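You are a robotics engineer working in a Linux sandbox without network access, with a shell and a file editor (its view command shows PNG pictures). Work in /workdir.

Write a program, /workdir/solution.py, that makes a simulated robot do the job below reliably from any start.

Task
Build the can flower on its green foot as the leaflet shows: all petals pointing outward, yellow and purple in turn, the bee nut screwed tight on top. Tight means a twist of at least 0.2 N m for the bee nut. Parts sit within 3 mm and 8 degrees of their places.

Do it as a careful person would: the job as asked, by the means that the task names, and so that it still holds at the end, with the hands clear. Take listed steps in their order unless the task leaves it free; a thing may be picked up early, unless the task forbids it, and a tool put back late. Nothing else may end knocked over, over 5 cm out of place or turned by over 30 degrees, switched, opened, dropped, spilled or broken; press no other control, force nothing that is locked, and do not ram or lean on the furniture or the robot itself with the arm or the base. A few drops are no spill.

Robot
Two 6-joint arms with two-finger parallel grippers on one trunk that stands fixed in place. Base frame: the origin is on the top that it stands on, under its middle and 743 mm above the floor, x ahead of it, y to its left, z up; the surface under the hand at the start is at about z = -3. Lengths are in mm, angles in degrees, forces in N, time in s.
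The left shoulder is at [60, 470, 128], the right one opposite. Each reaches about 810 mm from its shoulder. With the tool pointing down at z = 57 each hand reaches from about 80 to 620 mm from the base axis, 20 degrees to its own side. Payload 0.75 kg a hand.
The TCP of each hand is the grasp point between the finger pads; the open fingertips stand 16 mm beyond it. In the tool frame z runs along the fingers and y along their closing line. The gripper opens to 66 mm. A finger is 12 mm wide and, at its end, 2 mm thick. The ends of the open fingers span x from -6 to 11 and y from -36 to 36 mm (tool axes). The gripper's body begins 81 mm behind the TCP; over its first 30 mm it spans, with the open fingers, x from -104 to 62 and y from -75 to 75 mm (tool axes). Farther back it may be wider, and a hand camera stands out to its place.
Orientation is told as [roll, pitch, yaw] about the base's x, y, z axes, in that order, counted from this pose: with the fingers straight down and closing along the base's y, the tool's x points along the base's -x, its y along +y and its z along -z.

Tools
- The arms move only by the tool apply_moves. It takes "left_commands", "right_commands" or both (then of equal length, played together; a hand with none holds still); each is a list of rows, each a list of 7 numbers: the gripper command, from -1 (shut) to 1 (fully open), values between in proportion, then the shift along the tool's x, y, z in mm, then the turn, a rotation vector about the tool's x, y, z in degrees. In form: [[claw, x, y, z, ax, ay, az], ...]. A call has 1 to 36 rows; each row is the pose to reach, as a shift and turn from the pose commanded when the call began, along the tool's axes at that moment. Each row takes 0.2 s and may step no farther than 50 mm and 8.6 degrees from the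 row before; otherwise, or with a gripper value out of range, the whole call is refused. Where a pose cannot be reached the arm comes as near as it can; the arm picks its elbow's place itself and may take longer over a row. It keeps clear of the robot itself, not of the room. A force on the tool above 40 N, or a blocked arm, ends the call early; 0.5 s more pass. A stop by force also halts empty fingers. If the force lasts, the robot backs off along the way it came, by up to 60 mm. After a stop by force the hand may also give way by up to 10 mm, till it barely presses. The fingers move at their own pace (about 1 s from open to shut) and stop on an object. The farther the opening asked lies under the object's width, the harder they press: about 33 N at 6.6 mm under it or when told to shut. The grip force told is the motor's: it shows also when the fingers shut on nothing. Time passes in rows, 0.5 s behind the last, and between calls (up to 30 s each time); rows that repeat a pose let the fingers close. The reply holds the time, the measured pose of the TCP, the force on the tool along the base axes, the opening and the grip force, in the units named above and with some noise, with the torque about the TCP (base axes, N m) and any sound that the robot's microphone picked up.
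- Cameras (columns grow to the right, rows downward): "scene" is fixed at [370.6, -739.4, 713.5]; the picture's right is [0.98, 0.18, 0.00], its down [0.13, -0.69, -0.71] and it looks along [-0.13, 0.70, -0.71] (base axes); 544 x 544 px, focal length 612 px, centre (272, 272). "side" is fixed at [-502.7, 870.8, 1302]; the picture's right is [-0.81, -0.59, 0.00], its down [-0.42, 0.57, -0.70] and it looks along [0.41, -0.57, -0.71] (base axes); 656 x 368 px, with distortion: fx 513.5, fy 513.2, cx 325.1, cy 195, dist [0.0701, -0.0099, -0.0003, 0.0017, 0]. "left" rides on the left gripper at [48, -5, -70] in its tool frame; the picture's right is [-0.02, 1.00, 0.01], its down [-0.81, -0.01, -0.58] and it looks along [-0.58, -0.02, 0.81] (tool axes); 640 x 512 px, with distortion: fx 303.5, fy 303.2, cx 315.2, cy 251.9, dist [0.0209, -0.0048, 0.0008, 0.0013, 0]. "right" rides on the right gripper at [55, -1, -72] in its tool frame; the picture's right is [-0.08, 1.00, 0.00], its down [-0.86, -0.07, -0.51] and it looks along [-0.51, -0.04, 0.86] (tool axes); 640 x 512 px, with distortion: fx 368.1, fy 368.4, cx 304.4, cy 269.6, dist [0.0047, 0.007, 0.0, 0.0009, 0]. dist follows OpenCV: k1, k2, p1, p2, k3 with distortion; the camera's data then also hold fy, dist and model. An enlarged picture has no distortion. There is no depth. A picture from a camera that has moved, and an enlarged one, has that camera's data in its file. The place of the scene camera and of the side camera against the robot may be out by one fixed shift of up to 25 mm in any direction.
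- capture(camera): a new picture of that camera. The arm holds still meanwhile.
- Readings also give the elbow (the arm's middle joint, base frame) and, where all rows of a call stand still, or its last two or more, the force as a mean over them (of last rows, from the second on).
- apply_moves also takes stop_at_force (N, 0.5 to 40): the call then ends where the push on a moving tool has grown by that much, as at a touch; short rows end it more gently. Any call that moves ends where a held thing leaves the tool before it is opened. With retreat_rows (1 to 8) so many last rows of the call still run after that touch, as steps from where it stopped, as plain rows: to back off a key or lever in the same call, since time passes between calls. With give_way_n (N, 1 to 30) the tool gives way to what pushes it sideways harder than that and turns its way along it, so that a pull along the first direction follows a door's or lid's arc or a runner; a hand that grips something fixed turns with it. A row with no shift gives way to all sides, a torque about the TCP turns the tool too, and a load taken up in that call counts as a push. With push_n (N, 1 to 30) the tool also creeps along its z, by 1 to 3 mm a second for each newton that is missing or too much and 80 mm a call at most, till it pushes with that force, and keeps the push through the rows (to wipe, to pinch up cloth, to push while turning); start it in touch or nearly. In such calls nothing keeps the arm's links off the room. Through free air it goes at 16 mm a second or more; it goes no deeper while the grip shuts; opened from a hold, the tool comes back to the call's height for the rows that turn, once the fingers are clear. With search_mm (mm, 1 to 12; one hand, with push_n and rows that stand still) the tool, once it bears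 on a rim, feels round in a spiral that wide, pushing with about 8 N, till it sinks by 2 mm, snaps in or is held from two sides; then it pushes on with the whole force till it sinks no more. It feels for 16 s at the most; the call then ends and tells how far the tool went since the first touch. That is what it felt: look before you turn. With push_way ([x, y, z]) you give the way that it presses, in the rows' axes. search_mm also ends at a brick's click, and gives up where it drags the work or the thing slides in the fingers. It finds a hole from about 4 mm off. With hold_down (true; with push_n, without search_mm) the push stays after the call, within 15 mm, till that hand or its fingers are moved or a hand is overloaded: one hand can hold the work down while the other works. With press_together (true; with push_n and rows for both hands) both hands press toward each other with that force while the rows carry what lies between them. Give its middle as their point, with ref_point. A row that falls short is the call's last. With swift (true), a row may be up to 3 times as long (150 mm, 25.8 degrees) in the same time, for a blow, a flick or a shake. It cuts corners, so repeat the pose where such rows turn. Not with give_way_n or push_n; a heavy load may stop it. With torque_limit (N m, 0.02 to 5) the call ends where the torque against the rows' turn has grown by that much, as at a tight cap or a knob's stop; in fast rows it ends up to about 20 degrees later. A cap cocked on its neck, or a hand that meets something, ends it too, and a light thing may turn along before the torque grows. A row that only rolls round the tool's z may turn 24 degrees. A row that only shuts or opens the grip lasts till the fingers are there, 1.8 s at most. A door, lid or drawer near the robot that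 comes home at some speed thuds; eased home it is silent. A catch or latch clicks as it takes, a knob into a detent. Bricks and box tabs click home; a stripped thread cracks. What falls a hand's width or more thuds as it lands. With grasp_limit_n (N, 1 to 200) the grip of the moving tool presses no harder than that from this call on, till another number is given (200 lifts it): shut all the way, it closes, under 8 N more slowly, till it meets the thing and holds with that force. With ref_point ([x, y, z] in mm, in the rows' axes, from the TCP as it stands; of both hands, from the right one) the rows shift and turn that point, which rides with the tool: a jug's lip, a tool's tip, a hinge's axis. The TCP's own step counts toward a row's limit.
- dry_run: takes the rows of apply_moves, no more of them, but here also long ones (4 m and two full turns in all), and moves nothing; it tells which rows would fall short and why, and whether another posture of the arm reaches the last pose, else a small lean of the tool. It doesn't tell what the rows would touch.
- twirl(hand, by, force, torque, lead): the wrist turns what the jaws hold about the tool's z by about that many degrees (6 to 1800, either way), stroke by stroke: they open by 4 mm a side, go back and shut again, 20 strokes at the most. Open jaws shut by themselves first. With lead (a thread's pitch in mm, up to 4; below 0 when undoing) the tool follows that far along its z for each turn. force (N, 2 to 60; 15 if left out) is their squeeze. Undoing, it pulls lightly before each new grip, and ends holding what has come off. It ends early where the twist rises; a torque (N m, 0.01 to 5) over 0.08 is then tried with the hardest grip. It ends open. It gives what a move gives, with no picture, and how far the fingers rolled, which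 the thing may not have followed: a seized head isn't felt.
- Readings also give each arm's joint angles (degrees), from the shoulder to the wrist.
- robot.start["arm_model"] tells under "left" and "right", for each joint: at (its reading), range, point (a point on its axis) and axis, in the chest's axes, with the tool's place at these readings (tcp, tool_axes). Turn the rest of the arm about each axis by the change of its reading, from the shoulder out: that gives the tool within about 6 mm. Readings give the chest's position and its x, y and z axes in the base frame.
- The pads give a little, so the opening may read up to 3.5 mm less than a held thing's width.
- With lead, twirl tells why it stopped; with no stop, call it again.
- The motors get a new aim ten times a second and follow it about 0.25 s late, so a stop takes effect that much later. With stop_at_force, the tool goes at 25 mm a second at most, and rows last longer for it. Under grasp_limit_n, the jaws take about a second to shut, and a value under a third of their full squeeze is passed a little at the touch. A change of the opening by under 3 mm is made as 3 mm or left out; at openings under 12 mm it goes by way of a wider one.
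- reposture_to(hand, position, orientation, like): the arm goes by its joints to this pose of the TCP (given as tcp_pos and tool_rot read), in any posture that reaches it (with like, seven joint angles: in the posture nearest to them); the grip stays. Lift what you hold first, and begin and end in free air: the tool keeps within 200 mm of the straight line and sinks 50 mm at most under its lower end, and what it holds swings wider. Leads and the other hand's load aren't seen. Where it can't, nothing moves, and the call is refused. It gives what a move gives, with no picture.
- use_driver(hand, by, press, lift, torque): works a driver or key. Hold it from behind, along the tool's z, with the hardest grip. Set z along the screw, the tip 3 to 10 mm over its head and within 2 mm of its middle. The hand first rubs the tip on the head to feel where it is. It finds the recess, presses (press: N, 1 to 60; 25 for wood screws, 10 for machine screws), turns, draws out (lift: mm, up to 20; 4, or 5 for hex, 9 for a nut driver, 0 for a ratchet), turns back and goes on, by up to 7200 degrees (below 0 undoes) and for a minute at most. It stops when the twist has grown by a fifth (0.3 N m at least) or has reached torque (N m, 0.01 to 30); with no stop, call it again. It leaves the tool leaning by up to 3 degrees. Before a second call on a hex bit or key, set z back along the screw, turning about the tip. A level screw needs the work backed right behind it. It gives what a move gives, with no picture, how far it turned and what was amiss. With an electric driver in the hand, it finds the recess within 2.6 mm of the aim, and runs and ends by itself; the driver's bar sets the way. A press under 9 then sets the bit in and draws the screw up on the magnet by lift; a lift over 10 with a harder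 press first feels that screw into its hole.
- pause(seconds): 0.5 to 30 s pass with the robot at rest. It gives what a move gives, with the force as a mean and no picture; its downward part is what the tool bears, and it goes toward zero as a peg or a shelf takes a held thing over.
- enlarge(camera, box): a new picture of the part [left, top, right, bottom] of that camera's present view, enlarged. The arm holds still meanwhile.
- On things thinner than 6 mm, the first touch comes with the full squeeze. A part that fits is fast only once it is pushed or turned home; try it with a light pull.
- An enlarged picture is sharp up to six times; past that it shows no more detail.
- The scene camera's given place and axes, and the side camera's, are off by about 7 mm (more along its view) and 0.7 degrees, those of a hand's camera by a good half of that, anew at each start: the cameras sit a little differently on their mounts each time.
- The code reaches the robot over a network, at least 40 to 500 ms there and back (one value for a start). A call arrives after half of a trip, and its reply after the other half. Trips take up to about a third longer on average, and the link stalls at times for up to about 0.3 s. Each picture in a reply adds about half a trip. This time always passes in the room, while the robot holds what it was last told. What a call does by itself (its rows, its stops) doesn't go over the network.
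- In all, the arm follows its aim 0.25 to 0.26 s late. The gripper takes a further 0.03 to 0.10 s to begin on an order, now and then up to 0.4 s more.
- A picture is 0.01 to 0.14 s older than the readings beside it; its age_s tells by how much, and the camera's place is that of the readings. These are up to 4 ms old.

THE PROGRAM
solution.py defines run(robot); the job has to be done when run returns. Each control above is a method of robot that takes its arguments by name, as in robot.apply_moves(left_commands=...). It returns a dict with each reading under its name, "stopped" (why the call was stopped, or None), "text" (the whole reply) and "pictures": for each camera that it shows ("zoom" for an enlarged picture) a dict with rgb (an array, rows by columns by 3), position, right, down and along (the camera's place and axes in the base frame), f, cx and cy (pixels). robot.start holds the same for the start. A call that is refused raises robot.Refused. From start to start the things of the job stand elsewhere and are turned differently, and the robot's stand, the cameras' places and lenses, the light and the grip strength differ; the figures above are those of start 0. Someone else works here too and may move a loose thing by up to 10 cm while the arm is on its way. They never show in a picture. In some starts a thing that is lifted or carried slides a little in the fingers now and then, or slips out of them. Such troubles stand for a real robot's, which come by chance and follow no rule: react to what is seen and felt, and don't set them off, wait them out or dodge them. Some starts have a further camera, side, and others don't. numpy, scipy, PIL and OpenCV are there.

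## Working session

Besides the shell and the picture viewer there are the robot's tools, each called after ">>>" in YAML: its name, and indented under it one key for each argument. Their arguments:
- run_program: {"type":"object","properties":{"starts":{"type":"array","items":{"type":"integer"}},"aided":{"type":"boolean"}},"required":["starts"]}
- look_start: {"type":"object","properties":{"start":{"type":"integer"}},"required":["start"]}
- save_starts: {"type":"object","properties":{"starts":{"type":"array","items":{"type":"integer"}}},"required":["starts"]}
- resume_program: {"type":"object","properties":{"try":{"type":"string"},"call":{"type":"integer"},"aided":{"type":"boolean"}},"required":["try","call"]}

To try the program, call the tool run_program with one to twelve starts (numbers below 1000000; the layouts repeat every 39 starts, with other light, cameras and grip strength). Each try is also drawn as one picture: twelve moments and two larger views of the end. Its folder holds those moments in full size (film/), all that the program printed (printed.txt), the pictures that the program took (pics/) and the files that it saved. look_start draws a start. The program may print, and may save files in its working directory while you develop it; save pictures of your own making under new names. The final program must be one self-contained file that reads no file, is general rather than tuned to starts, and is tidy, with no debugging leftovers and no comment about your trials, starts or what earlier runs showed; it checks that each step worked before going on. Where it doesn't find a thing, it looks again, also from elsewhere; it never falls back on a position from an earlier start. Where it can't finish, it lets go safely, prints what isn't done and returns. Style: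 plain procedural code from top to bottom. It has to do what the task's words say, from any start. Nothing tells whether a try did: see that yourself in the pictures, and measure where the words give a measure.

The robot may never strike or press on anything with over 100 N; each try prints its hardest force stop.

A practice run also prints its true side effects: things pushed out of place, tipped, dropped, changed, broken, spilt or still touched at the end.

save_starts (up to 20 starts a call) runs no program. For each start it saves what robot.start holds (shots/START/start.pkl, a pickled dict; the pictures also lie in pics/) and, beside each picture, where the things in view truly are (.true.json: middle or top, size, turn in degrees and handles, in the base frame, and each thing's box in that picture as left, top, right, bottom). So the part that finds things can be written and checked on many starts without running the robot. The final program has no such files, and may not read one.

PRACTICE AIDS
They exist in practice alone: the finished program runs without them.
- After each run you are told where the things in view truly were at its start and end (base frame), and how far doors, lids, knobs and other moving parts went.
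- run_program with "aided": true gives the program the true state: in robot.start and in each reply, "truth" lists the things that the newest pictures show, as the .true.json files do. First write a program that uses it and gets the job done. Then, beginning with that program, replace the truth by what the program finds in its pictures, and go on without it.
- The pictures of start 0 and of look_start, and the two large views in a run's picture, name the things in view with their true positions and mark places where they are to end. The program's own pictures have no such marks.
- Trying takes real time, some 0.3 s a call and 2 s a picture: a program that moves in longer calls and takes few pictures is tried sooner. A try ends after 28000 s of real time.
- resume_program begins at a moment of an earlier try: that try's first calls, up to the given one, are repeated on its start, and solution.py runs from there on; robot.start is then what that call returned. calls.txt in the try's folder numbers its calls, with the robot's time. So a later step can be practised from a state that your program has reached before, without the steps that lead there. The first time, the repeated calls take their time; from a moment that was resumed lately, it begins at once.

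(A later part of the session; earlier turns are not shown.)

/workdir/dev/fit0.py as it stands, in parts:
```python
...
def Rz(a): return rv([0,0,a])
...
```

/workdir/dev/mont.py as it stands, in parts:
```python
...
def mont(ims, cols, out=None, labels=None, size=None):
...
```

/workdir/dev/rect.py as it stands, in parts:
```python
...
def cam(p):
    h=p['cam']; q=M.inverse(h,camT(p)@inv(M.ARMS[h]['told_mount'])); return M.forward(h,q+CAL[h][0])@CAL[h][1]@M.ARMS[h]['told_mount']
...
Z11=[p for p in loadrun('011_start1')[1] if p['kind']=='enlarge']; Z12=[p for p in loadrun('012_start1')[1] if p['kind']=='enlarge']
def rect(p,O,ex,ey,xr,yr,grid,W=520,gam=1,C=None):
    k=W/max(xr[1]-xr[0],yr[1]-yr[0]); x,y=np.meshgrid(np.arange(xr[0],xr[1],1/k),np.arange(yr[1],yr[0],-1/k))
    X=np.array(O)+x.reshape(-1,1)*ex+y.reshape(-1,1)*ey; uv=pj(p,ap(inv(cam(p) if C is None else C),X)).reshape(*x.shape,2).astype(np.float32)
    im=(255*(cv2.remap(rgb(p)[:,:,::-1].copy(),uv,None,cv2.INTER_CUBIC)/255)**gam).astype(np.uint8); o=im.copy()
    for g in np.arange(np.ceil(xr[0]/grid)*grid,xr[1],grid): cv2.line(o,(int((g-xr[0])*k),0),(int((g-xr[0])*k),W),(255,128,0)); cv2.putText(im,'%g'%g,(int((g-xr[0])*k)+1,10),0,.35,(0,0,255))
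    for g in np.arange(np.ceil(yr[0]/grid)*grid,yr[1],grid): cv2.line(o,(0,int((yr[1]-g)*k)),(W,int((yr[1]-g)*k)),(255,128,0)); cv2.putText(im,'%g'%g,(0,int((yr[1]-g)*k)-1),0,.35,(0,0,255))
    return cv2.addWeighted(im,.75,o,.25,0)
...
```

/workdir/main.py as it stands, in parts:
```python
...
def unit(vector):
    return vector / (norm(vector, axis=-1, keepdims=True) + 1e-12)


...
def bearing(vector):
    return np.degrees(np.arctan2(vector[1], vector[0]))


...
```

```bash
cd /workdir && cat dev/fit0.py dev/rect.py dev/a5.py dev/e2.py dev/truth.py dev/mont.py
```

```text
from lib0 import *
import glob, json
from scipy.spatial import ConvexHull
from scipy.optimize import least_squares
def loadrun(run):
    L=pickle.load(open(f'/workdir/runs/{run}/log.pkl','rb'))
    fs=[f for f in sorted(glob.glob(f'/workdir/runs/{run}/pics/*.png'),key=lambda f:int(f.split('/')[-1].split('_')[0])) if '/000_' not in f]
    out=[]; last=None; j=0
    for n,k,d,c in L:
        if 'left_tcp_pos' in d: last=d
        if 'npic' in d:
            p=dict(list(d['pictures'].values())[0]); p['file']=fs[j]; j+=1; p['kind']=n; p['cam']=k['camera']; p['q']=d['q']; p['read']=last; p['cmd']=c; p['truth']=d.get('truth'); out.append(p)
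    return L,out
def rgb(p):
    if 'rgb' not in p: p['rgb']=cv2.imread(p['file'])[:,:,::-1].copy()
    return p['rgb']
def pj(p,X): return X[:,:2]/X[:,2:]*p['f']+[p['cx']-.5,p['cy']-.5]
def ap(T,X): return X@T[:3,:3].T+T[:3,3]
def ring(r,z,n=48):
    a=np.arange(n)*2*np.pi/n; return np.c_[r*np.cos(a),r*np.sin(a),a*0+z,-np.sin(a),np.cos(a),a*0]
def seg(a,b,n=4,m=.15):
    a=np.array(a,float);b=np.array(b,float); t=np.linspace(m,1-m,n)[:,None]; return np.c_[a+t*(b-a),np.tile((b-a)/np.linalg.norm(b-a),(n,1))]
def wall(r,z0,z1,c,n=6):
    d=max(np.hypot(c[0],c[1]),r+1e-3); a=np.arctan2(c[1],c[0]); w=np.arccos(r/d)
    return np.vstack([seg([r*np.cos(a+s*w),r*np.sin(a+s*w),z0],[r*np.cos(a+s*w),r*np.sin(a+s*w),z1],n) for s in (1,-1)])
def planes(V): return np.unique(ConvexHull(V).equations.round(5),axis=0)
def lathe(prof): return planes(np.vstack([ring(r,z,48)[:,:3] for r,z in prof]))
def hidden(X,c,H,eps=.04):
    h=np.zeros(len(X),bool)
    for E in H:
        a=X@E[:,:3].T+E[:,3]+eps; b=(c-X)@E[:,:3].T; b[b==0]=1e-9; t=-a/b
        h|=np.where(b<0,t,0).max(1).clip(0)<np.where(b>0,t,1).min(1)
    return h
def snap(img,uv,nr,L):
    st=max(.5,L/16); t=np.arange(-L-st,L+st+.01,st)
    P=(uv[:,None]+nr[:,None]*t[None,:,None]).astype(np.float32); tg=np.c_[-nr[:,1],nr[:,0]].astype(np.float32)[:,None]
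    S=sum(cv2.remap(img,P+tg*o,None,cv2.INTER_LINEAR,borderMode=cv2.BORDER_REPLICATE) for o in(-1.5,0,1.5))/3
    g=np.linalg.norm(S[:,2:]-S[:,:-2],axis=2)/max(2*st,2); t=t[1:-1]
    pk=np.zeros_like(g); pk[:,1:-1]=g[:,1:-1]*(g[:,1:-1]>=g[:,:-2])*(g[:,1:-1]>g[:,2:])
    i=(np.sqrt(pk)*np.exp(-.5*(t/L*1.5)**2)).argmax(1).clip(1,len(t)-2); k=np.arange(len(i))
    a,b,c=g[k,i-1],g[k,i],g[k,i+1]
    return t[i]+st*np.clip(.5*(a-c)/(a-2*b+c-1e-9),-1,1),pk[k,i]
def prep(p):
    if 'img' not in p:
        p['img']=cv2.GaussianBlur(rgb(p).astype(np.float32),(0,0),.8)
    return p['img']
def corr(p,model,th,T,L):
    c=inv(T)[:3,3]; E,H=model(th,c,True); X=E[:,:3]
    uv=pj(p,ap(T,X)); t=pj(p,ap(T,X+E[:,3:]*.1))-uv; nr=np.c_[-t[:,1],t[:,0]]/np.linalg.norm(t,axis=1)[:,None]
    d,g=snap(prep(p),uv,nr,L)
    vis=~hidden(X,c,H)&(uv>2).all(1)&(uv<np.array(rgb(p).shape[1::-1])-3).all(1)
    return X,uv,nr,d,vis&(g>2),vis
def dT(x): return T_(rv(x[3:]),x[:3])
def fitpose(p,model,th,T,Ls=(20,14,10,7,5,3,3,2)):
    for L in Ls:
        X,uv,nr,d,ok,vis=corr(p,model,th,T,L)
        Jm=np.stack([((pj(p,ap(T@dT(e*.01),X))-uv)*nr).sum(1)/.01 for e in np.eye(6)],1)[ok]; d=d[ok]; x=np.zeros(6)
        for sc in (L,L/2,L/4,L/6):
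            w=1/(1+((d-Jm@x)/sc)**2)**2; x=np.linalg.solve(Jm.T@(Jm*w[:,None])+np.eye(6)*1e-2*L*L,Jm.T@(w*d))
        T=T@dT(x)
    r=d-Jm@x
    return T,np.sum(abs(r)<1)/vis.sum(),np.median(abs(r))
def fitshape(ps,model,th,Ts,free,Ls=(5,4,3,3,2,2)):
    th=dict(th)
    for L in Ls:
        A=np.eye(len(free))*3; B=np.zeros(len(free))
        for i,p in enumerate(ps):
            Ts[i]=T=fitpose(p,model,th,Ts[i],(L,))[0]; c=inv(T)[:3,3]
            X,uv,nr,d,ok,vis=corr(p,model,th,T,L)
            Jp=np.stack([((pj(p,ap(T@dT(e*.01),X))-uv)*nr).sum(1)/.01 for e in np.eye(6)],1)
            Js=np.stack([((pj(p,ap(T,model({**th,k:th[k]+.01},c,False)[0][:,:3]))-uv)*nr).sum(1)/.01 for k in free],1)
            w=(ok/(1+(d/L*2)**2))[:,None]; Jp*=w; Js*=w; d=d*w[:,0]
            Js-=Jp@np.linalg.solve(Jp.T@Jp+1e-6*np.eye(6),Jp.T@Js); A+=Js.T@Js; B+=Js.T@d
        for k,x in zip(free,np.linalg.solve(A,B)): th[k]=round(float(th[k]+x),3)
    return th,Ts
def draw(p,model,th,T,k=2):
    im=cv2.resize(rgb(p)[:,:,::-1],None,fx=k,fy=k,interpolation=cv2.INTER_CUBIC); X,uv,nr,d,ok,vis=corr(p,model,th,T,2)
    for u,o,dd in zip(uv[vis],ok[vis],d[vis]): cv2.circle(im,tuple(np.round(((u+.5)*k-.5)*16).astype(int)),24,(0,255,0) if o and abs(dd)<1 else (0,0,255),-1,cv2.LINE_AA,4)
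    return im
def Rz(a): return rv([0,0,a])
def disc(t,c,hull):
    E=[ring(t['R']-t['c'],t['h'],96),ring(t['R'],t['h']-t['c'],96),ring(t['R'],t['b'],96),ring(t['r']-t['c2'],t['H']),ring(t['r'],t['H']-t['c2']),ring(t['r'],t['h']),ring(t['ri'],t['H'],24),ring(t['rh'],t['H']-t['ch'],24),wall(t['r'],t['h'],t['H']-1,c)]
    q=np.array([[t['s0'],-t['w'],t['h']],[t['s1'],-t['w'],t['h']],[t['s1'],t['w'],t['h']],[t['s0'],t['w'],t['h']]])
    for a in range(6):
        v=q@Rz(60*a).T; E+=[seg(v[i],v[(i+1)%4],(8,3)[i%2],.2) for i in range(4)]
    return np.vstack(E),[lathe([(t['R'],t['b']),(t['R'],t['h']-t['c']),(t['R']-t['c'],t['h'])]),lathe([(t['r'],1),(t['r'],t['H']-t['c2']),(t['r']-t['c2'],t['H'])])] if hull else None
def disc_init(p,th,Tw):
    T=inv(camT(p))@Tw
    hsv=cv2.cvtColor(rgb(p),cv2.COLOR_RGB2HSV); m=((abs(hsv[...,0].astype(int)-15)<9)&(hsv[...,1]>70)&(hsv[...,2]>70)).astype(np.uint8)
    n,l,st,c=cv2.connectedComponentsWithStats(m); i=max(range(1,n),key=lambda i:st[i,4]/(1+np.linalg.norm(c[i]-[320,256])/60)**2)
    X=ap(T,np.array([[0,0,4.]])); T[:2,3]+=(c[i]-pj(p,X)[0])/p['f']*X[0,2]
    return T
def omaps(p):
    if 'om' not in p:
        im=prep(p); gx=cv2.Sobel(im,-1,1,0)/8; gy=cv2.Sobel(im,-1,0,1)/8
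        xx=(gx*gx).sum(2); yy=(gy*gy).sum(2); xy=(gx*gy).sum(2); m=xx+yy+9
        p['om']=np.dstack([(xx-yy)/m,2*xy/m])
    return p['om']
def shift(p,model,th,T,rad=60,blur=2.):
    c=inv(T)[:3,3]; E,H=model(th,c,True); E=E[~hidden(E[:,:3],c,H)]; X=E[:,:3]
    uv=pj(p,ap(T,X)); t=pj(p,ap(T,X+E[:,3:]*.1))-uv; a=2*np.arctan2(t[:,0],-t[:,1])
    O=cv2.copyMakeBorder(cv2.GaussianBlur(omaps(p),(0,0),blur),2*rad,2*rad,2*rad,2*rad,0); S=np.zeros((2*rad+1,2*rad+1)); h,w=rgb(p).shape[:2]
    for (u,v),b in zip(np.round(uv).astype(int),a):
        if -rad<=u<w+rad and -rad<=v<h+rad: S+=O[v+rad:v+3*rad+1,u+rad:u+3*rad+1]@np.float32([np.cos(b),np.sin(b)])
    v,u=np.unravel_index(S.argmax(),S.shape); T=T.copy(); T[:2,3]+=np.array([u-rad,v-rad])/p['f']*ap(T,X)[:,2].mean()
    return T,S.max()/len(uv)
from fit0 import *
from mont import mont
import sys; sys.path.insert(0,'..')
import main as M
class Rb: start=pickle.load(open('../shots/1/start.pkl','rb'))
M.set_up_arms(Rb); S=.967
CAL=pickle.load(open('cal1.pkl','rb'))
def cam(p):
    h=p['cam']; q=M.inverse(h,camT(p)@inv(M.ARMS[h]['told_mount'])); return M.forward(h,q+CAL[h][0])@CAL[h][1]@M.ARMS[h]['told_mount']
def tool(p,h): return M.forward(h,p['q'][h]+CAL[h][0])
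Z11=[p for p in loadrun('011_start1')[1] if p['kind']=='enlarge']; Z12=[p for p in loadrun('012_start1')[1] if p['kind']=='enlarge']
def rect(p,O,ex,ey,xr,yr,grid,W=520,gam=1,C=None):
    k=W/max(xr[1]-xr[0],yr[1]-yr[0]); x,y=np.meshgrid(np.arange(xr[0],xr[1],1/k),np.arange(yr[1],yr[0],-1/k))
    X=np.array(O)+x.reshape(-1,1)*ex+y.reshape(-1,1)*ey; uv=pj(p,ap(inv(cam(p) if C is None else C),X)).reshape(*x.shape,2).astype(np.float32)
    im=(255*(cv2.remap(rgb(p)[:,:,::-1].copy(),uv,None,cv2.INTER_CUBIC)/255)**gam).astype(np.uint8); o=im.copy()
    for g in np.arange(np.ceil(xr[0]/grid)*grid,xr[1],grid): cv2.line(o,(int((g-xr[0])*k),0),(int((g-xr[0])*k),W),(255,128,0)); cv2.putText(im,'%g'%g,(int((g-xr[0])*k)+1,10),0,.35,(0,0,255))
    for g in np.arange(np.ceil(yr[0]/grid)*grid,yr[1],grid): cv2.line(o,(0,int((yr[1]-g)*k)),(W,int((yr[1]-g)*k)),(255,128,0)); cv2.putText(im,'%g'%g,(0,int((yr[1]-g)*k)-1),0,.35,(0,0,255))
    return cv2.addWeighted(im,.75,o,.25,0)
def side(p,O,xr,yr,grid,**k):
    d=M.unit(np.cross(np.array(O)-cam(p)[:3,3],[0,0,1.])); return rect(p,O,d*S,np.array([0,0,S]),xr,yr,grid,**k)
from fit0 import *
import sys; sys.path.insert(0,'..')
import main as M
L,P=loadrun('011_start1'); Z=[p for p in P if p['kind']=='enlarge']
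class Rb: start=pickle.load(open('../shots/1/start.pkl','rb'))
M.set_up_arms(Rb); s=.969
L7,P7=loadrun('007_start1'); Z7=[dict(p,tag='disc') for p in P7 if p['kind']=='enlarge'][:30:2]
big=dict(R=42,c=.6,h=10,b=.55,r=10,c2=1,H=22,ri=4.43,rh=3.4,ch=1.2,s0=29.77,s1=38.23,w=1.73)
TH={'disc':big,'sdisc':dict(big,R=36,s0=23.77,s1=32.23)}; W={'disc':T_(Rz(6),[282,61,-1]),'sdisc':T_(Rz(94),[139,231,-1])}
obs=[]
for tag in TH:
    th={k:v*s for k,v in TH[tag].items()}; ps=[p for p in Z+Z7 if p['tag']==tag]; Ts=[]
    for p in ps:
        T0=disc_init(p,th,W[tag])
        T,f,e=max((fitpose(p,disc,th,shift(p,disc,th,T0@T_(Rz(a),[0,0,z]),blur=3)[0],(10,7,5,3,3,2)) for a in (0,-4,4)+((26,30,34) if tag=='sdisc' else ()) for z in (-5,5)),key=lambda r:r[1]); Ts.append(T)
    if tag=='sdisc': th,Ts=fitshape(ps,disc,th,Ts,['s0','s1','w','H','r','b'],(5,4,3,2,2)); print({k:round(v/s,2) for k,v in th.items()})
    for p,T in zip(ps,Ts):
        T,f,e=fitpose(p,disc,th,T,(3,2,2)); print(round(f,2),end=' ')
        if f>.78: obs.append((tag,p['cam'],M.inverse(p['cam'],camT(p)@inv(M.ARMS[p['cam']]['told_mount'])),T))
def res(x):
    x=x.reshape(-1,6); o=[]
    for tag,h,q,T in obs:
        i=M.HANDS.index(h); E=inv(W[tag]@dT(x[4+(tag=='sdisc')]))@M.forward(h,q+x[i])@dT(x[2+i])@M.ARMS[h]['told_mount']@T_(T[:3,:3],T[:3,3]*(1+x[6,0]/100))
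        o.append(np.r_[E[:3,3],lg(E[:3,:3])*3])
    return np.r_[np.ravel(o),x[:2].ravel()*.02,(x[2:4]*[.1,.1,.1,.5,.5,.5]).ravel(),(x[4:6]*[0,0,0,30,30,0]).ravel(),(x[4,2]-x[5,2])*10,x[6]*.01]
r=least_squares(res,np.zeros(42)); x=r.x.reshape(-1,6); print('\n',x,r.fun[:6*len(obs)].reshape(-1,6).std(0))
pickle.dump({h:(x[i],dT(x[2+i])) for i,h in enumerate(M.HANDS)},open('cal1.pkl','wb'))
for o,e in zip(obs,r.fun.reshape(-1)[:6*len(obs)].reshape(-1,6)): print(o[0],o[1],o[2].round(),e/[1,1,1,3,3,3])
pickle.dump(obs,open('obs11.pkl','wb'))
exec(open('/workdir/dev/e1.py').read().split('def run')[0])
def zoom(h,X,size,tag):
    p=LINK['robot'].start['pictures'][h]; C=tool_pose(h)@ARMS[h]['mount']; uv=lib0.proj(p,np.array(X,float),C)[0]
    r=np.clip(p['f']*size/2/((X-C[:3,3])@C[:3,2]),43,255); u=np.clip(uv[0],r*1.25,640-r*1.25); v=np.clip(uv[1],r,512-r)
    call('enlarge',camera=h,box=[int(u-r*1.25),int(v-r),int(u+r*1.25),int(v+r)]); LOG[-1][2]['pictures']['zoom']['tag']=tag
lib0.zoom_at=lambda B,h,X,size,hue: zoom(h,X,size,'')
_safe=safe
def safe(T):
    P=moved(T,BOX); return _safe(T) and np.hypot(P[:,0]-60,abs(P[:,1])-470).min()>125
def run(robot):
    set_up_arms(robot); rng=np.random.default_rng(1)
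    for h,(o,m) in pickle.load(open('/workdir/dev/cal1.pkl','rb')).items(): ARMS[h].update(offsets=o,mount=m@ARMS[h]['told_mount'])
    try:
        h='left'
        go(h,told_pose([330,480,230],[0,0,0])); go('right',told_pose([250,-250,200],[0,0,0]))
        visit(h,'spacer',[233,445,6],40,-1,4,130,170,rng)
        visit(h,'teal',[405,570,9],65,86,10,130,190,rng)
        go(h,told_pose([400,430,130],[0,0,0]));
        for T in (told_pose([400,430,100],[0,-20,-30]),told_pose([430,450,70],[0,-30,-60]),told_pose([430,420,110],[0,0,-40])): go(h,T); zoom(h,[499,371,5],40,'dome')
        go(h,told_pose([260,380,200],[0,0,0]))
        for p,r in (([260,300,190],[0,-40,-20]),([250,260,110],[0,-45,0]),([300,330,200],[0,-10,-50]),([310,240,200],[0,0,0])):
            go(h,told_pose(p,r)); zoom(h,[383,240,135],45,'tip'); zoom(h,[383,240,10],100,'foot'); zoom(h,[383,240,70],200,'foot')
        go(h,told_pose([300,240,330],[0,-35,0])); call('capture',camera=h)
        for X in ([560,130,50],[560,260,50]): zoom(h,X,130,'leaflet')
        go(h,told_pose([240,200,190],[0,0,0]))
        for p,r in (([250,150,80],[0,-10,0]),([220,150,55],[0,-40,0]),([240,190,55],[0,-38,-40]),([260,150,90],[0,5,-70])):
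            go(h,told_pose(p,r)); zoom(h,[303,147,14],60,'bee')
        go(h,told_pose([260,100,250],[0,0,0]))
        h='right'
        for g in (66,40,14):
            set_gap(h,g); call('pause',seconds=1); call('capture',camera=h)
            for s in (-1,1): zoom(h,moved(tool_pose(h),[0,s*g/2,4]),36,'finger%d'%g)
        set_gap(h,66)
        go(h,told_pose([260,-150,330],[0,-60,90])); set_gap('left',30)
        for yaw in (0,45,90,-90):
            go('left',told_pose([260,100,250],[0,0,yaw])); zoom(h,moved(tool_pose('left'),[0,0,-100]),280,'hand'); zoom(h,moved(tool_pose('left'),[0,0,-30]),110,'hand')
    finally: save_log()
import json, glob
def things(k):
    out={}
    for f in glob.glob(f'/workdir/shots/{k}/pics/*.true.json'):
        for t in json.load(open(f))['things']:
            out[(t['name'],tuple(t.get('centre',t.get('top'))))]=t
    return list(out.values())
import cv2, numpy as np, sys
def mont(ims, cols, out=None, labels=None, size=None):
    ims=[cv2.imread(i) if isinstance(i,str) else i.copy() for i in ims]
    if size: ims=[cv2.resize(i,(size,int(i.shape[0]*size/i.shape[1])),interpolation=cv2.INTER_AREA if size<i.shape[1] else cv2.INTER_CUBIC) for i in ims]
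    h=max(i.shape[0] for i in ims); w=max(i.shape[1] for i in ims)
    rows=(len(ims)+cols-1)//cols
    M=np.zeros((rows*h,cols*w,3),np.uint8)
    for k,i in enumerate(ims):
        if i.ndim==2: i=cv2.cvtColor(i,cv2.COLOR_GRAY2BGR)
        if labels:
            cv2.putText(i,str(labels[k]),(4,16),0,0.5,(0,0,0),3); cv2.putText(i,str(labels[k]),(4,16),0,0.5,(0,255,255),1)
        M[k//cols*h:k//cols*h+i.shape[0],k%cols*w:k%cols*w+i.shape[1]]=i
    if out: cv2.imwrite(out,M)
    return M
if __name__=='__main__':
    out=sys.argv[1]; cols=int(sys.argv[2]); size=int(sys.argv[3]); f=sys.argv[4:]
    mont(f,cols,out,[x.split('/')[-1] for x in f],size or None)
```

View /workdir/start0/pics/000_scene.png

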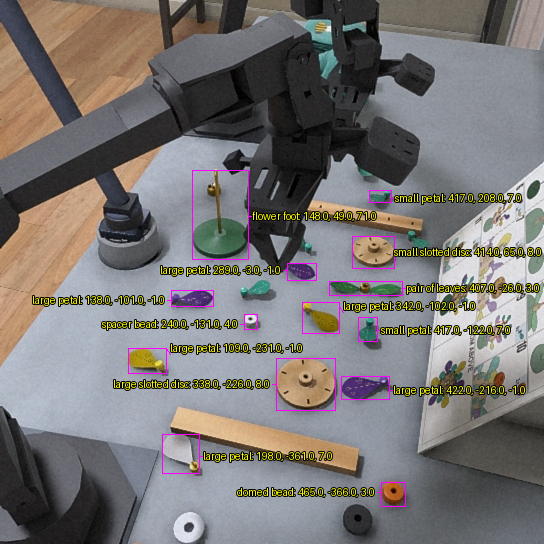

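```bash
cd /workdir/dev && cat lib0.py e1.py && export OMP_NUM_THREADS=1 && python3 -c "
from rect import *
mont([p['file'] for p in Z11[7:17]]+[p['file'] for p in Z12[4:14]],5,'../view/a.png',list(range(7,17))+list(range(4,14)),320)
"
```

```text
import numpy as np, pickle, time
from scipy.spatial.transform import Rotation as Ro
np.set_printoptions(precision=2,suppress=True,linewidth=200)
R0=np.diag([-1.,1,-1])
def T_(R=np.eye(3),p=(0,0,0)):
    T=np.eye(4); T[:3,:3]=R; T[:3,3]=p; return T
def rv(v): return Ro.from_rotvec(np.radians(v)).as_matrix()
def lg(R): return np.degrees(Ro.from_matrix(R).as_rotvec())
def pose(p,rpy): return T_(Ro.from_euler('xyz',rpy,degrees=True).as_matrix()@R0,p)
inv=np.linalg.inv
J=[0,1,3,4,5,6]
class Kin:
    def __init__(s,start,h):
        m=start['arm_model'][h]; s.q0=np.array(m['at'])[J]; s.pt=np.array(m['point'])[J]+[0,0,128]; s.ax=np.array(m['axis'])[J]; s.ax/=np.linalg.norm(s.ax,axis=1)[:,None]
        s.T0=T_(Ro.from_matrix(np.array(m['tool_axes']).T).as_matrix(),np.array(m['tcp'])+[0,0,128]); s.rng=np.array(m['range'])[J]
    def fk(s,q,jac=False):
        T=np.eye(4); A=[];P=[]
        for i in range(6):
            A.append(T[:3,:3]@s.ax[i]); P.append(T[:3,:3]@s.pt[i]+T[:3,3])
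            R=rv(s.ax[i]*(q[i]-s.q0[i])); T=T@T_(R,s.pt[i]-R@s.pt[i])
        T=T@s.T0
        if not jac: return T
        A=np.array(A);P=np.array(P)
        return T,np.vstack([np.radians(np.cross(A,T[:3,3]-P).T),A.T])
    def ik(s,T,q):
        q=np.array(q,float)
        for i in range(40):
            F,Jm=s.fk(q,True); e=np.r_[T[:3,3]-F[:3,3],lg(T[:3,:3]@F[:3,:3].T)]
            d=np.linalg.solve(Jm,e); q+=d*min(1,20/(abs(d).max()+1e-9))
            if abs(d).max()<1e-4: break
        return q
class Bot:
    def __init__(s,robot):
        s.r=robot; s.last=robot.start; s.log=[]; s.npic=0
        s.kin={h:Kin(robot.start,h) for h in('left','right')}
        s.cmd={h:s.meas(h) for h in('left','right')}
        s.log.append(('start',None,{k:v for k,v in robot.start.items() if k!='pictures'},dict(s.cmd)))
    def meas(s,h): return pose(s.last[h+'_tcp_pos'],s.last[h+'_tool_rot'])
    def q(s,h): return np.array(s.last[h+'_joint angles'])[J]
    def call(s,name,**k):
        t=time.time(); r=getattr(s.r,name)(**k); s.dt=time.time()-t
        if 'left_tcp_pos' in r: s.last=r
        d={a:b for a,b in r.items() if a!='pictures'}
        if r.get('pictures'):
            s.npic+=1; d['pictures']={c:{a:b for a,b in p.items() if a!='rgb'} for c,p in r['pictures'].items()}; d['npic']=s.npic
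            d['q']={h:s.q(h) for h in ('left','right')}
        s.log.append((name,k,d,dict(s.cmd))); return r
    def rows(s,h,Ts,claw,**k):
        for i in range(0,len(Ts),36):
            B=inv(s.cmd[h]); rows=[]
            for T in Ts[i:i+36]:
                D=B@T; rows.append([float(claw)]+[float(x) for x in np.r_[D[:3,3],lg(D[:3,:3])]])
            s.cmd[h]=T.copy()
            r=s.call('apply_moves',**{h+'_commands':rows},**k)
            if r['stopped']: print('STOPPED',r['stopped']); break
        return r
    def line(s,A,B,mm=35,deg=8):
        w=lg(A[:3,:3].T@B[:3,:3]); d=B[:3,3]-A[:3,3]
        n=max(1,int(np.ceil(max(np.linalg.norm(w)/deg,np.linalg.norm(d)/mm))))
        return [T_(A[:3,:3]@rv(w*i/n),A[:3,3]+d*i/n) for i in range(1,n+1)]
    def go(s,h,T,claw=1,hold=0,mm=35,deg=8,**k):
        return s.rows(h,s.line(s.cmd[h],T,mm,deg)+[T]*hold,claw,**k)
    def save(s): pickle.dump(s.log,open('log.pkl','wb'))
import cv2
def camT(p): return T_(Ro.from_matrix(np.array([p['right'],p['down'],p['along']]).T).as_matrix(),p['position'])
def proj(p,X,T=None):
    T=camT(p) if T is None else T
    c=(np.atleast_2d(X)-T[:3,3])@T[:3,:3]
    Km=np.array([[p['f'],0,p['cx']],[0,p.get('fy',p['f']),p['cy']],[0,0,1]])
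    return cv2.projectPoints(c.astype(float),np.zeros(3),np.zeros(3),Km,np.array(p.get('dist',[0]*5),float))[0][:,0]
def blob_near(p,uv,hue,tol=12,smin=70):
    hsv=cv2.cvtColor(cv2.GaussianBlur(p['rgb'],(0,0),1),cv2.COLOR_RGB2HSV).astype(int)
    m=(abs((hsv[...,0]-hue+90)%180-90)<tol)&(hsv[...,1]>smin)&(hsv[...,2]>60) if hue>=0 else hsv[...,2]>1.25*np.median(hsv[:250,:,2])
    n,l,st,c=cv2.connectedComponentsWithStats(m.astype(np.uint8))
    ok=[i for i in range(1,n) if st[i,4]>60]
    if not ok or hue==-5: return uv
    i=min(ok,key=lambda i:np.linalg.norm(c[i]-uv))
    return st[i,:2]+st[i,2:4]/2 if np.linalg.norm(c[i]-uv)<70 else uv
def zoom_at(b,h,X,size,hue):
    p=b.call('capture',camera=h)['pictures'][h]
    uv=blob_near(p,proj(p,X)[0],hue); r=max(43,p['f']*size/2/((X-p['position'])@p['along'])); r=min(r,255)
    u=np.clip(uv[0],r*1.25,640-r*1.25); v=np.clip(uv[1],r,512-r)
    return b.call('enlarge',camera=h,box=[int(u-r*1.25),int(v-r),int(u+r*1.25),int(v+r)])
import sys; sys.path.insert(0,'/workdir/dev')
import lib0
def go(h,T,rest=3):
    q=joints_for(h,T); assert joint_room(q)>0,q
    _,w=follow(h,swing_path(h,read_joints(h),q),rest,swift=True); learn_friction(h,q,w)
def view(h,X,rpy,dist,up=-0.3):
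    T=told_pose([0,0,0],rpy); Tc=T@ARMS[h]['mount']; d=unit(Tc[:3,2]+up*Tc[:3,1]); T[:3,3]=X-d*dist-Tc[:3,3]; return T
class B:
    call=staticmethod(call)
BOX=np.array([[x,y,z] for x in(-104,-50,0,62) for y in(-75,0,75) for z in(-65,-120)]+[[0,y,16] for y in(-38,0,38)])
def safe(T):
    P=moved(T,BOX); return P[:,2].min()>35 and not ((np.hypot(P[:,0]-383,P[:,1]-240)<60)&(P[:,2]<175)).any() and not (P[:,0]-P[:,2]*.4>490).any() and np.hypot(P[:,0],P[:,1]).min()>90
def visit(h,name,X,size,hue,n,d0,d1,rng):
    X=np.array(X,float); Ts=[]
    for i in range(20000):
        T=view(h,X,[rng.uniform(-30,30),rng.uniform(-45,30),rng.uniform(-180,180)],rng.uniform(d0,d1))
        if joint_room(joints_for(h,T))>5 and safe(T) and abs(joints_for(h,T)[3])<70: Ts.append(T)
        if len(Ts)==n: break
    Ts.sort(key=lambda T:joints_for(h,T)[5]*(-1 if read_joints(h)[5]>0 else 1))
    for T in Ts:
        def ok(a,b): return all(safe(pose_at(h,a+(b-a)*t)) for t in np.linspace(.1,1,20))
        a,b=read_joints(h),joints_for(h,T)
        if not ok(a,b):
            up=np.array([0,-18,0,0,0,0])
            if not(ok(a+up,b+up) and ok(b+up,b)): continue
            follow(h,swing_path(h,a,a+up)+swing_path(h,a+up,b+up),swift=True)
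        go(h,T); lib0.zoom_at(B,h,X,size,hue); LOG[-1][2]['pictures']['zoom']['tag']=name
def run(robot):
    set_up_arms(robot); rng=np.random.default_rng(0)
    try:
        h='right'; ARMS[h]['offsets']=np.array([-1.6,-.24,-.15,4.17,-.53,-6.91])
        go('left',told_pose([330,480,230],[0,0,0]))
        P=told_pose([230,-10,150],[0,0,0]); go(h,P)
        for i in range(8):
            G=shift(*rng.normal(0,15,3))@P; glide(h,G); o=[miss_of(h,G,(0,0,12))]
            for j in range(5): glide(h,G,rest=0); o.append(miss_of(h,G,(0,0,12)))
            o=np.array(o); print(norm(o[:,:2],axis=1),o[:,2],ARMS[h]['band'])
        visit(h,'disc',[282,61,10],110,14,8,160,260,rng)
        visit(h,'purple',[360,-95,8],85,135,10,140,200,rng)
        visit(h,'bead',[190,-42,10],40,60,5,130,170,rng)
        visit(h,'bee',[300,150,14],60,-5,6,150,220,rng)
        go(h,told_pose([250,-250,200],[0,0,0]))
        h='left'
        visit(h,'disc',[282,61,10],110,14,6,170,260,rng)
        visit(h,'sdisc',[139,231,10],100,14,7,150,220,rng)
        visit(h,'foot',[383,240,60],190,-5,7,230,300,rng)
        visit(h,'leaves',[338,381,5],140,60,7,160,220,rng)
        visit(h,'spacer',[233,445,6],50,-1,4,130,170,rng)
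        visit(h,'teal',[405,570,9],70,86,9,130,190,rng)
        visit(h,'dome',[499,371,5],50,10,4,140,190,rng)
    finally: save_log()
```

View /workdir/view/a.png

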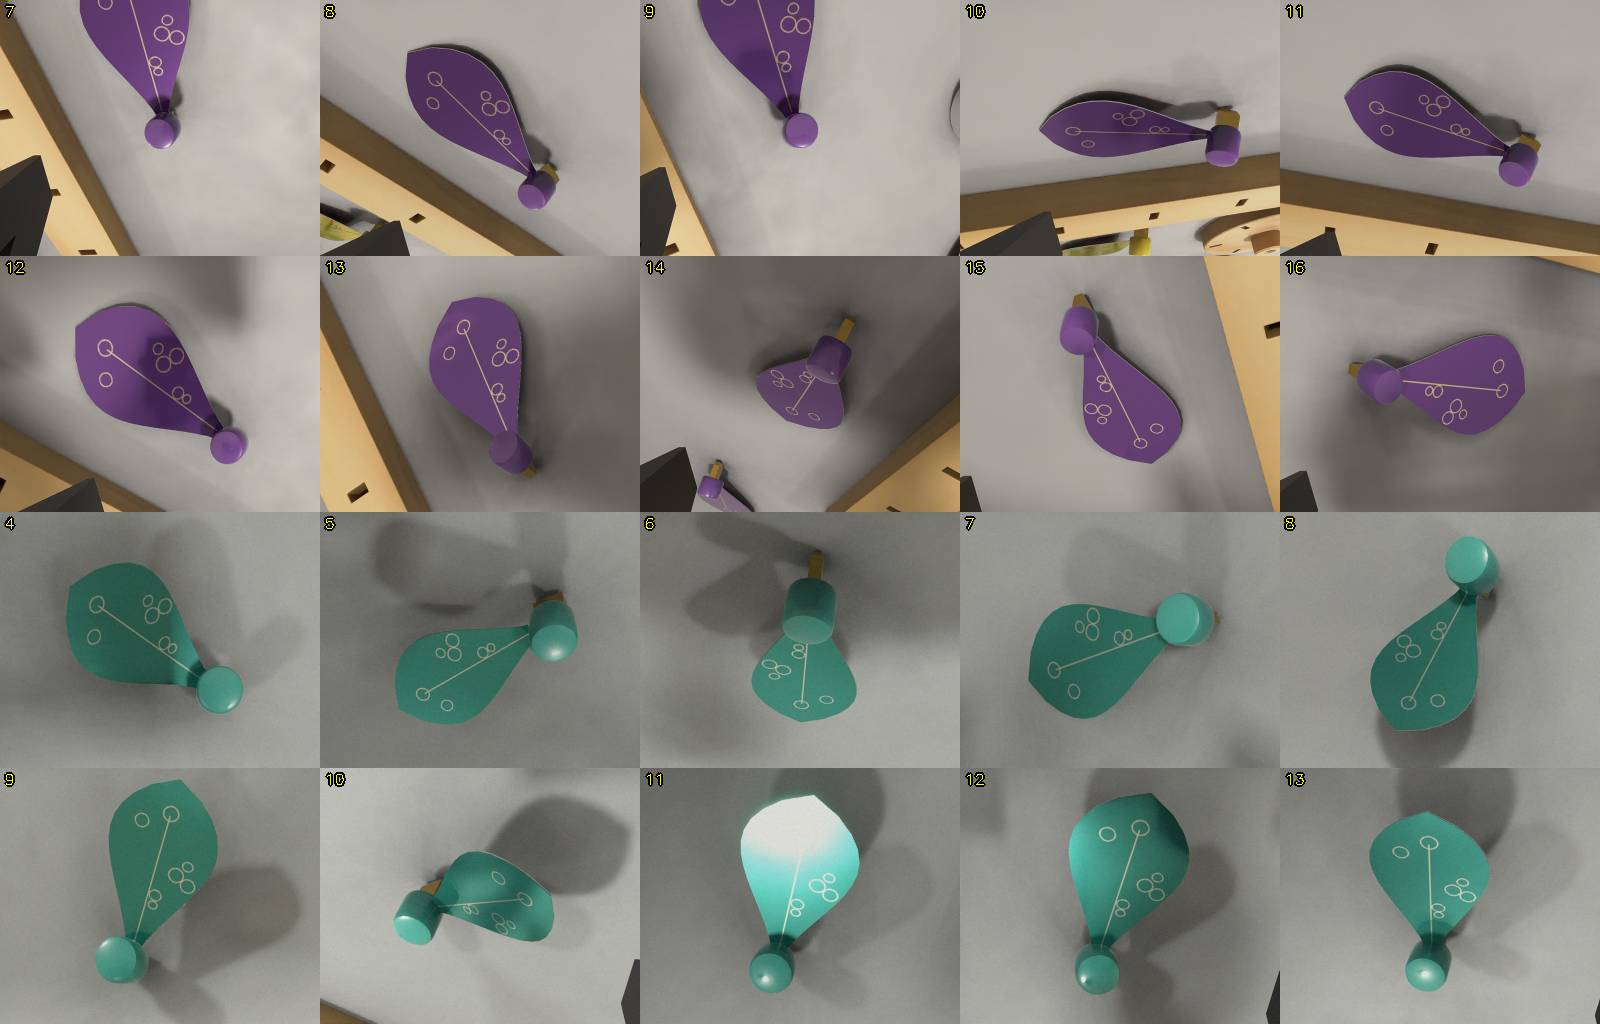

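```bash
cd /workdir/dev && export OMP_NUM_THREADS=1 && cat > b1.py <<'EOF'
from rect import *
def tri(obs):
    A=np.zeros((3,3));b=np.zeros(3);R=[]
    for p,(u,v) in obs:
        C=cam(p); d=C[:3,:3]@M.unit(np.array([(u%320*2-p['cx'])/p['f'],(v%256*2-p['cy'])/p['f'],1])); P=np.eye(3)-np.outer(d,d); A+=P;b+=P@C[:3,3];R.append((P,C[:3,3]))
    X=np.linalg.solve(A,b); return X,np.array([np.linalg.norm(P@(X-c)) for P,c in R])
if __name__=='__main__':
  for Z,D in ((Z11,dict(top={7:(159,134),8:(532,196),9:(800,131),10:(1222,154),11:(1515,173),12:(227,447),13:(503,448),15:(1077,338),16:(1387,386)},
       tip={8:(408,52),10:(1039,129),11:(1344,97),12:(76,327),13:(452,302),15:(1151,463),16:(1524,393)},
       c1={8:(435,79),10:(1073,131),11:(1376,107),12:(105,348),13:(463,327),15:(1140,443),16:(1502,390)},
       c2={8:(432,103),10:(1088,144),11:(1387,130),12:(106,380),13:(449,353),15:(1157,429),16:(1498,366)},
       c3={8:(506,141),10:(1165,129),11:(1466,132),12:(186,398),13:(501,398),15:(1101,379),16:(1429,390)})),
     (Z12,dict(top={4:(220,691),5:(557,643),6:(807,628),7:(1178,618),8:(1467,562),9:(117,961),10:(413,927),12:(1097,976),13:(1426,974)},
       tip={4:(70,586),5:(399,709),6:(801,722),7:(1030,681),8:(1396,729),9:(180,780),10:(552,897),12:(1151,793),13:(1427,812)},
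       c1={4:(97,604),5:(423,694),6:(801,705),7:(1054,669),8:(1408,703),9:(171,814),10:(525,899),12:(1140,828),13:(1429,843)},
       c2={4:(94,636),5:(446,705),6:(826,699),7:(1074,691),8:(1437,700),9:(142,820),10:(499,877),12:(1107,834),13:(1400,852)},
       c3={4:(172,648),5:(492,647),7:(1128,635),8:(1441,627),9:(153,905),12:(1113,913),13:(1437,920)}))):
    X={}
    for k,o in D.items():
        X[k],e=tri([(Z[i],uv) for i,uv in o.items()]); print(k,X[k],e)
    a=M.bearing(X['tip']-X['top']); print(a)
    for k in X: print(k,(X[k]-X['top'])@Rz(a)/S)
EOF
python3 b1.py; ls ../runs/007_start1/pics | tail -60 | grep png | tr '\n' ' '; python3 mont.py ../view/a.png 4 400 $(ls ../runs/007_start1/pics/{17[89],18?,19?,20?}_zoom.png 2>/dev/null| head -12)
```

```text
top [344.72 -91.37  16.23] [0.67 0.35 0.61 0.54 0.21 0.29 0.47 0.33 0.2 ]
tip [402.49 -97.78  -0.58] [0.31 0.2  0.25 0.24 0.59 0.35 0.44]
c1 [392.08 -96.8    1.21] [0.34 0.29 0.16 0.12 0.69 0.23 0.4 ]
c2 [388.21 -87.87   1.97] [0.53 0.29 0.08 0.3  0.79 0.57 0.52]
c3 [362.42 -96.26   5.67] [0.45 0.17 0.26 0.17 0.71 0.28 0.41]
-6.329589441066061
top [0. 0. 0.]
tip [ 60.11  -0.   -17.38]
c1 [ 49.3   -0.18 -15.53]
c2 [ 44.3    8.56 -14.75]
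c3 [ 18.75  -3.   -10.92]
top [390.8  557.21  16.59] [0.63 0.89 0.75 0.96 0.67 0.93 0.55 0.5  0.29]
tip [420.07 588.95  18.88] [0.7  0.8  0.89 1.34 0.98 0.92 0.87 0.56 0.22]
c1 [415.42 583.47  17.23] [0.68 0.66 0.78 1.21 0.73 0.93 0.44 0.37 0.17]
c2 [408.31 585.6   16.31] [0.66 0.83 0.63 1.13 0.75 0.88 0.43 0.39 0.23]
c3 [402.62 567.23  12.12] [0.49 0.67 0.84 0.42 1.34 0.96 0.96]
47.320011100741596
top [0. 0. 0.]
tip [44.66  0.    2.37]
c1 [37.22 -0.3   0.66]
c2 [33.86  6.6  -0.29]
c3 [15.91 -1.95 -4.62]
153_right.png 154_zoom.png 156_right.png 157_zoom.png 163_right.png 164_zoom.png 166_right.png 167_zoom.png 170_right.png 171_zoom.png 177_right.png 178_zoom.png 180_right.png 181_zoom.png 187_right.png 188_zoom.png 191_right.png 192_zoom.png 198_right.png 199_zoom.png 201_right.png 202_zoom.png 208_right.png 209_zoom.png 211_right.png 212_zoom.png 218_right.png 219_zoom.png 221_right.png 222_zoom.png 
```

View /workdir/view/a.png

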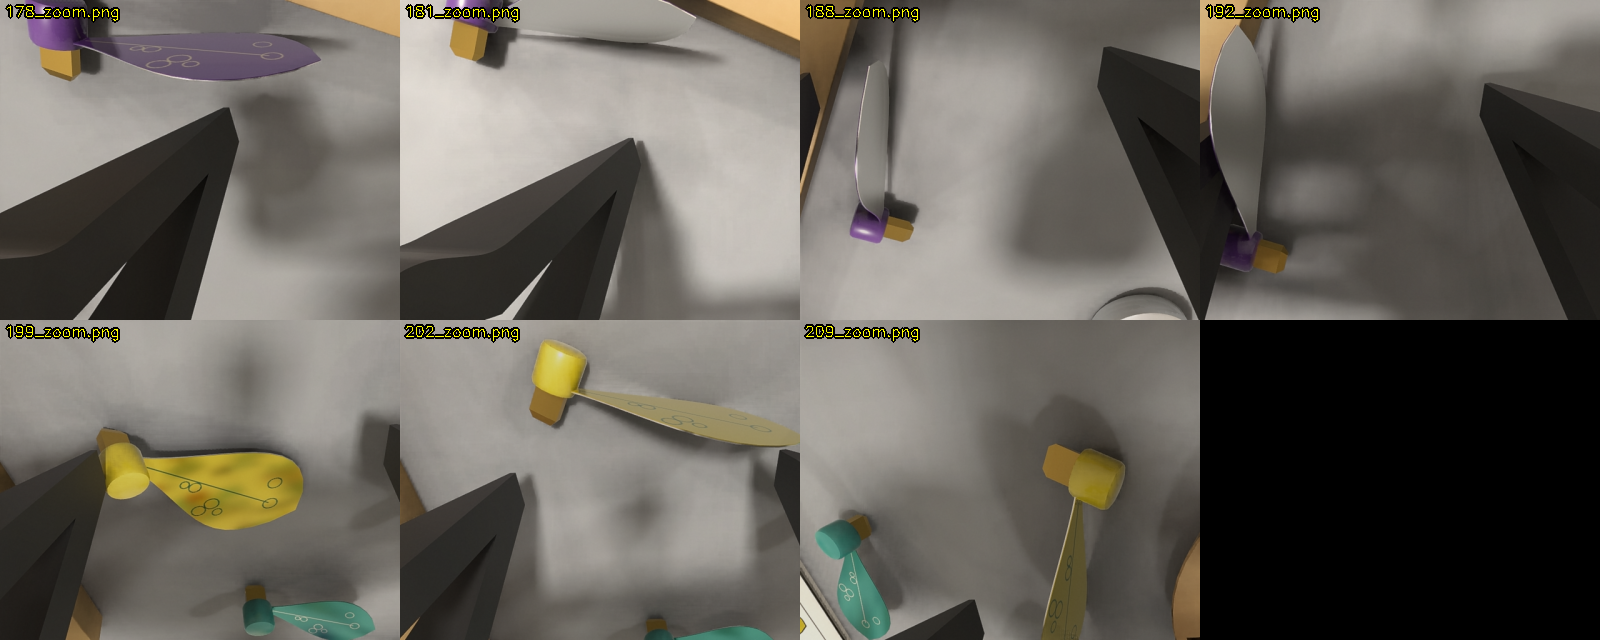

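```bash
cd /workdir/dev && export OMP_NUM_THREADS=1 && cat > b2.py <<'EOF'
from rect import *
WL=T_(Rz(-6.33)@rv([0,23,0]),[344.72,-91.37,16.23])@T_(p=[0,0,-11*S]); WS=T_(Rz(47.32),[390.8,557.21,16.59])@T_(p=[0,0,-11*S])
if __name__=='__main__':
  ims=[]
  for W,ps,xr,yr in ((WL,[Z11[12],Z11[16]],(-8,70),(-22,22)),(WS,[Z12[4],Z12[9]],(-8,52),(-17,17))):
    B=W@T_(rv([0,-14,0]),[0,0,2.2])
    for p in ps: ims.append(rect(p,B[:3,3],B[:3,0]*S,B[:3,1]*S,xr,yr,5,W=780))
  for W,p in ((WL,Z11[10]),(WS,Z12[10])): ims.append(rect(p,W[:3,3],W[:3,0]*S,W[:3,2]*S,(-20,30),(-13,15),5,W=780))
  mont(ims,2,'../view/a.png')
EOF
python3 b2.py
```

```text
(no output)
```

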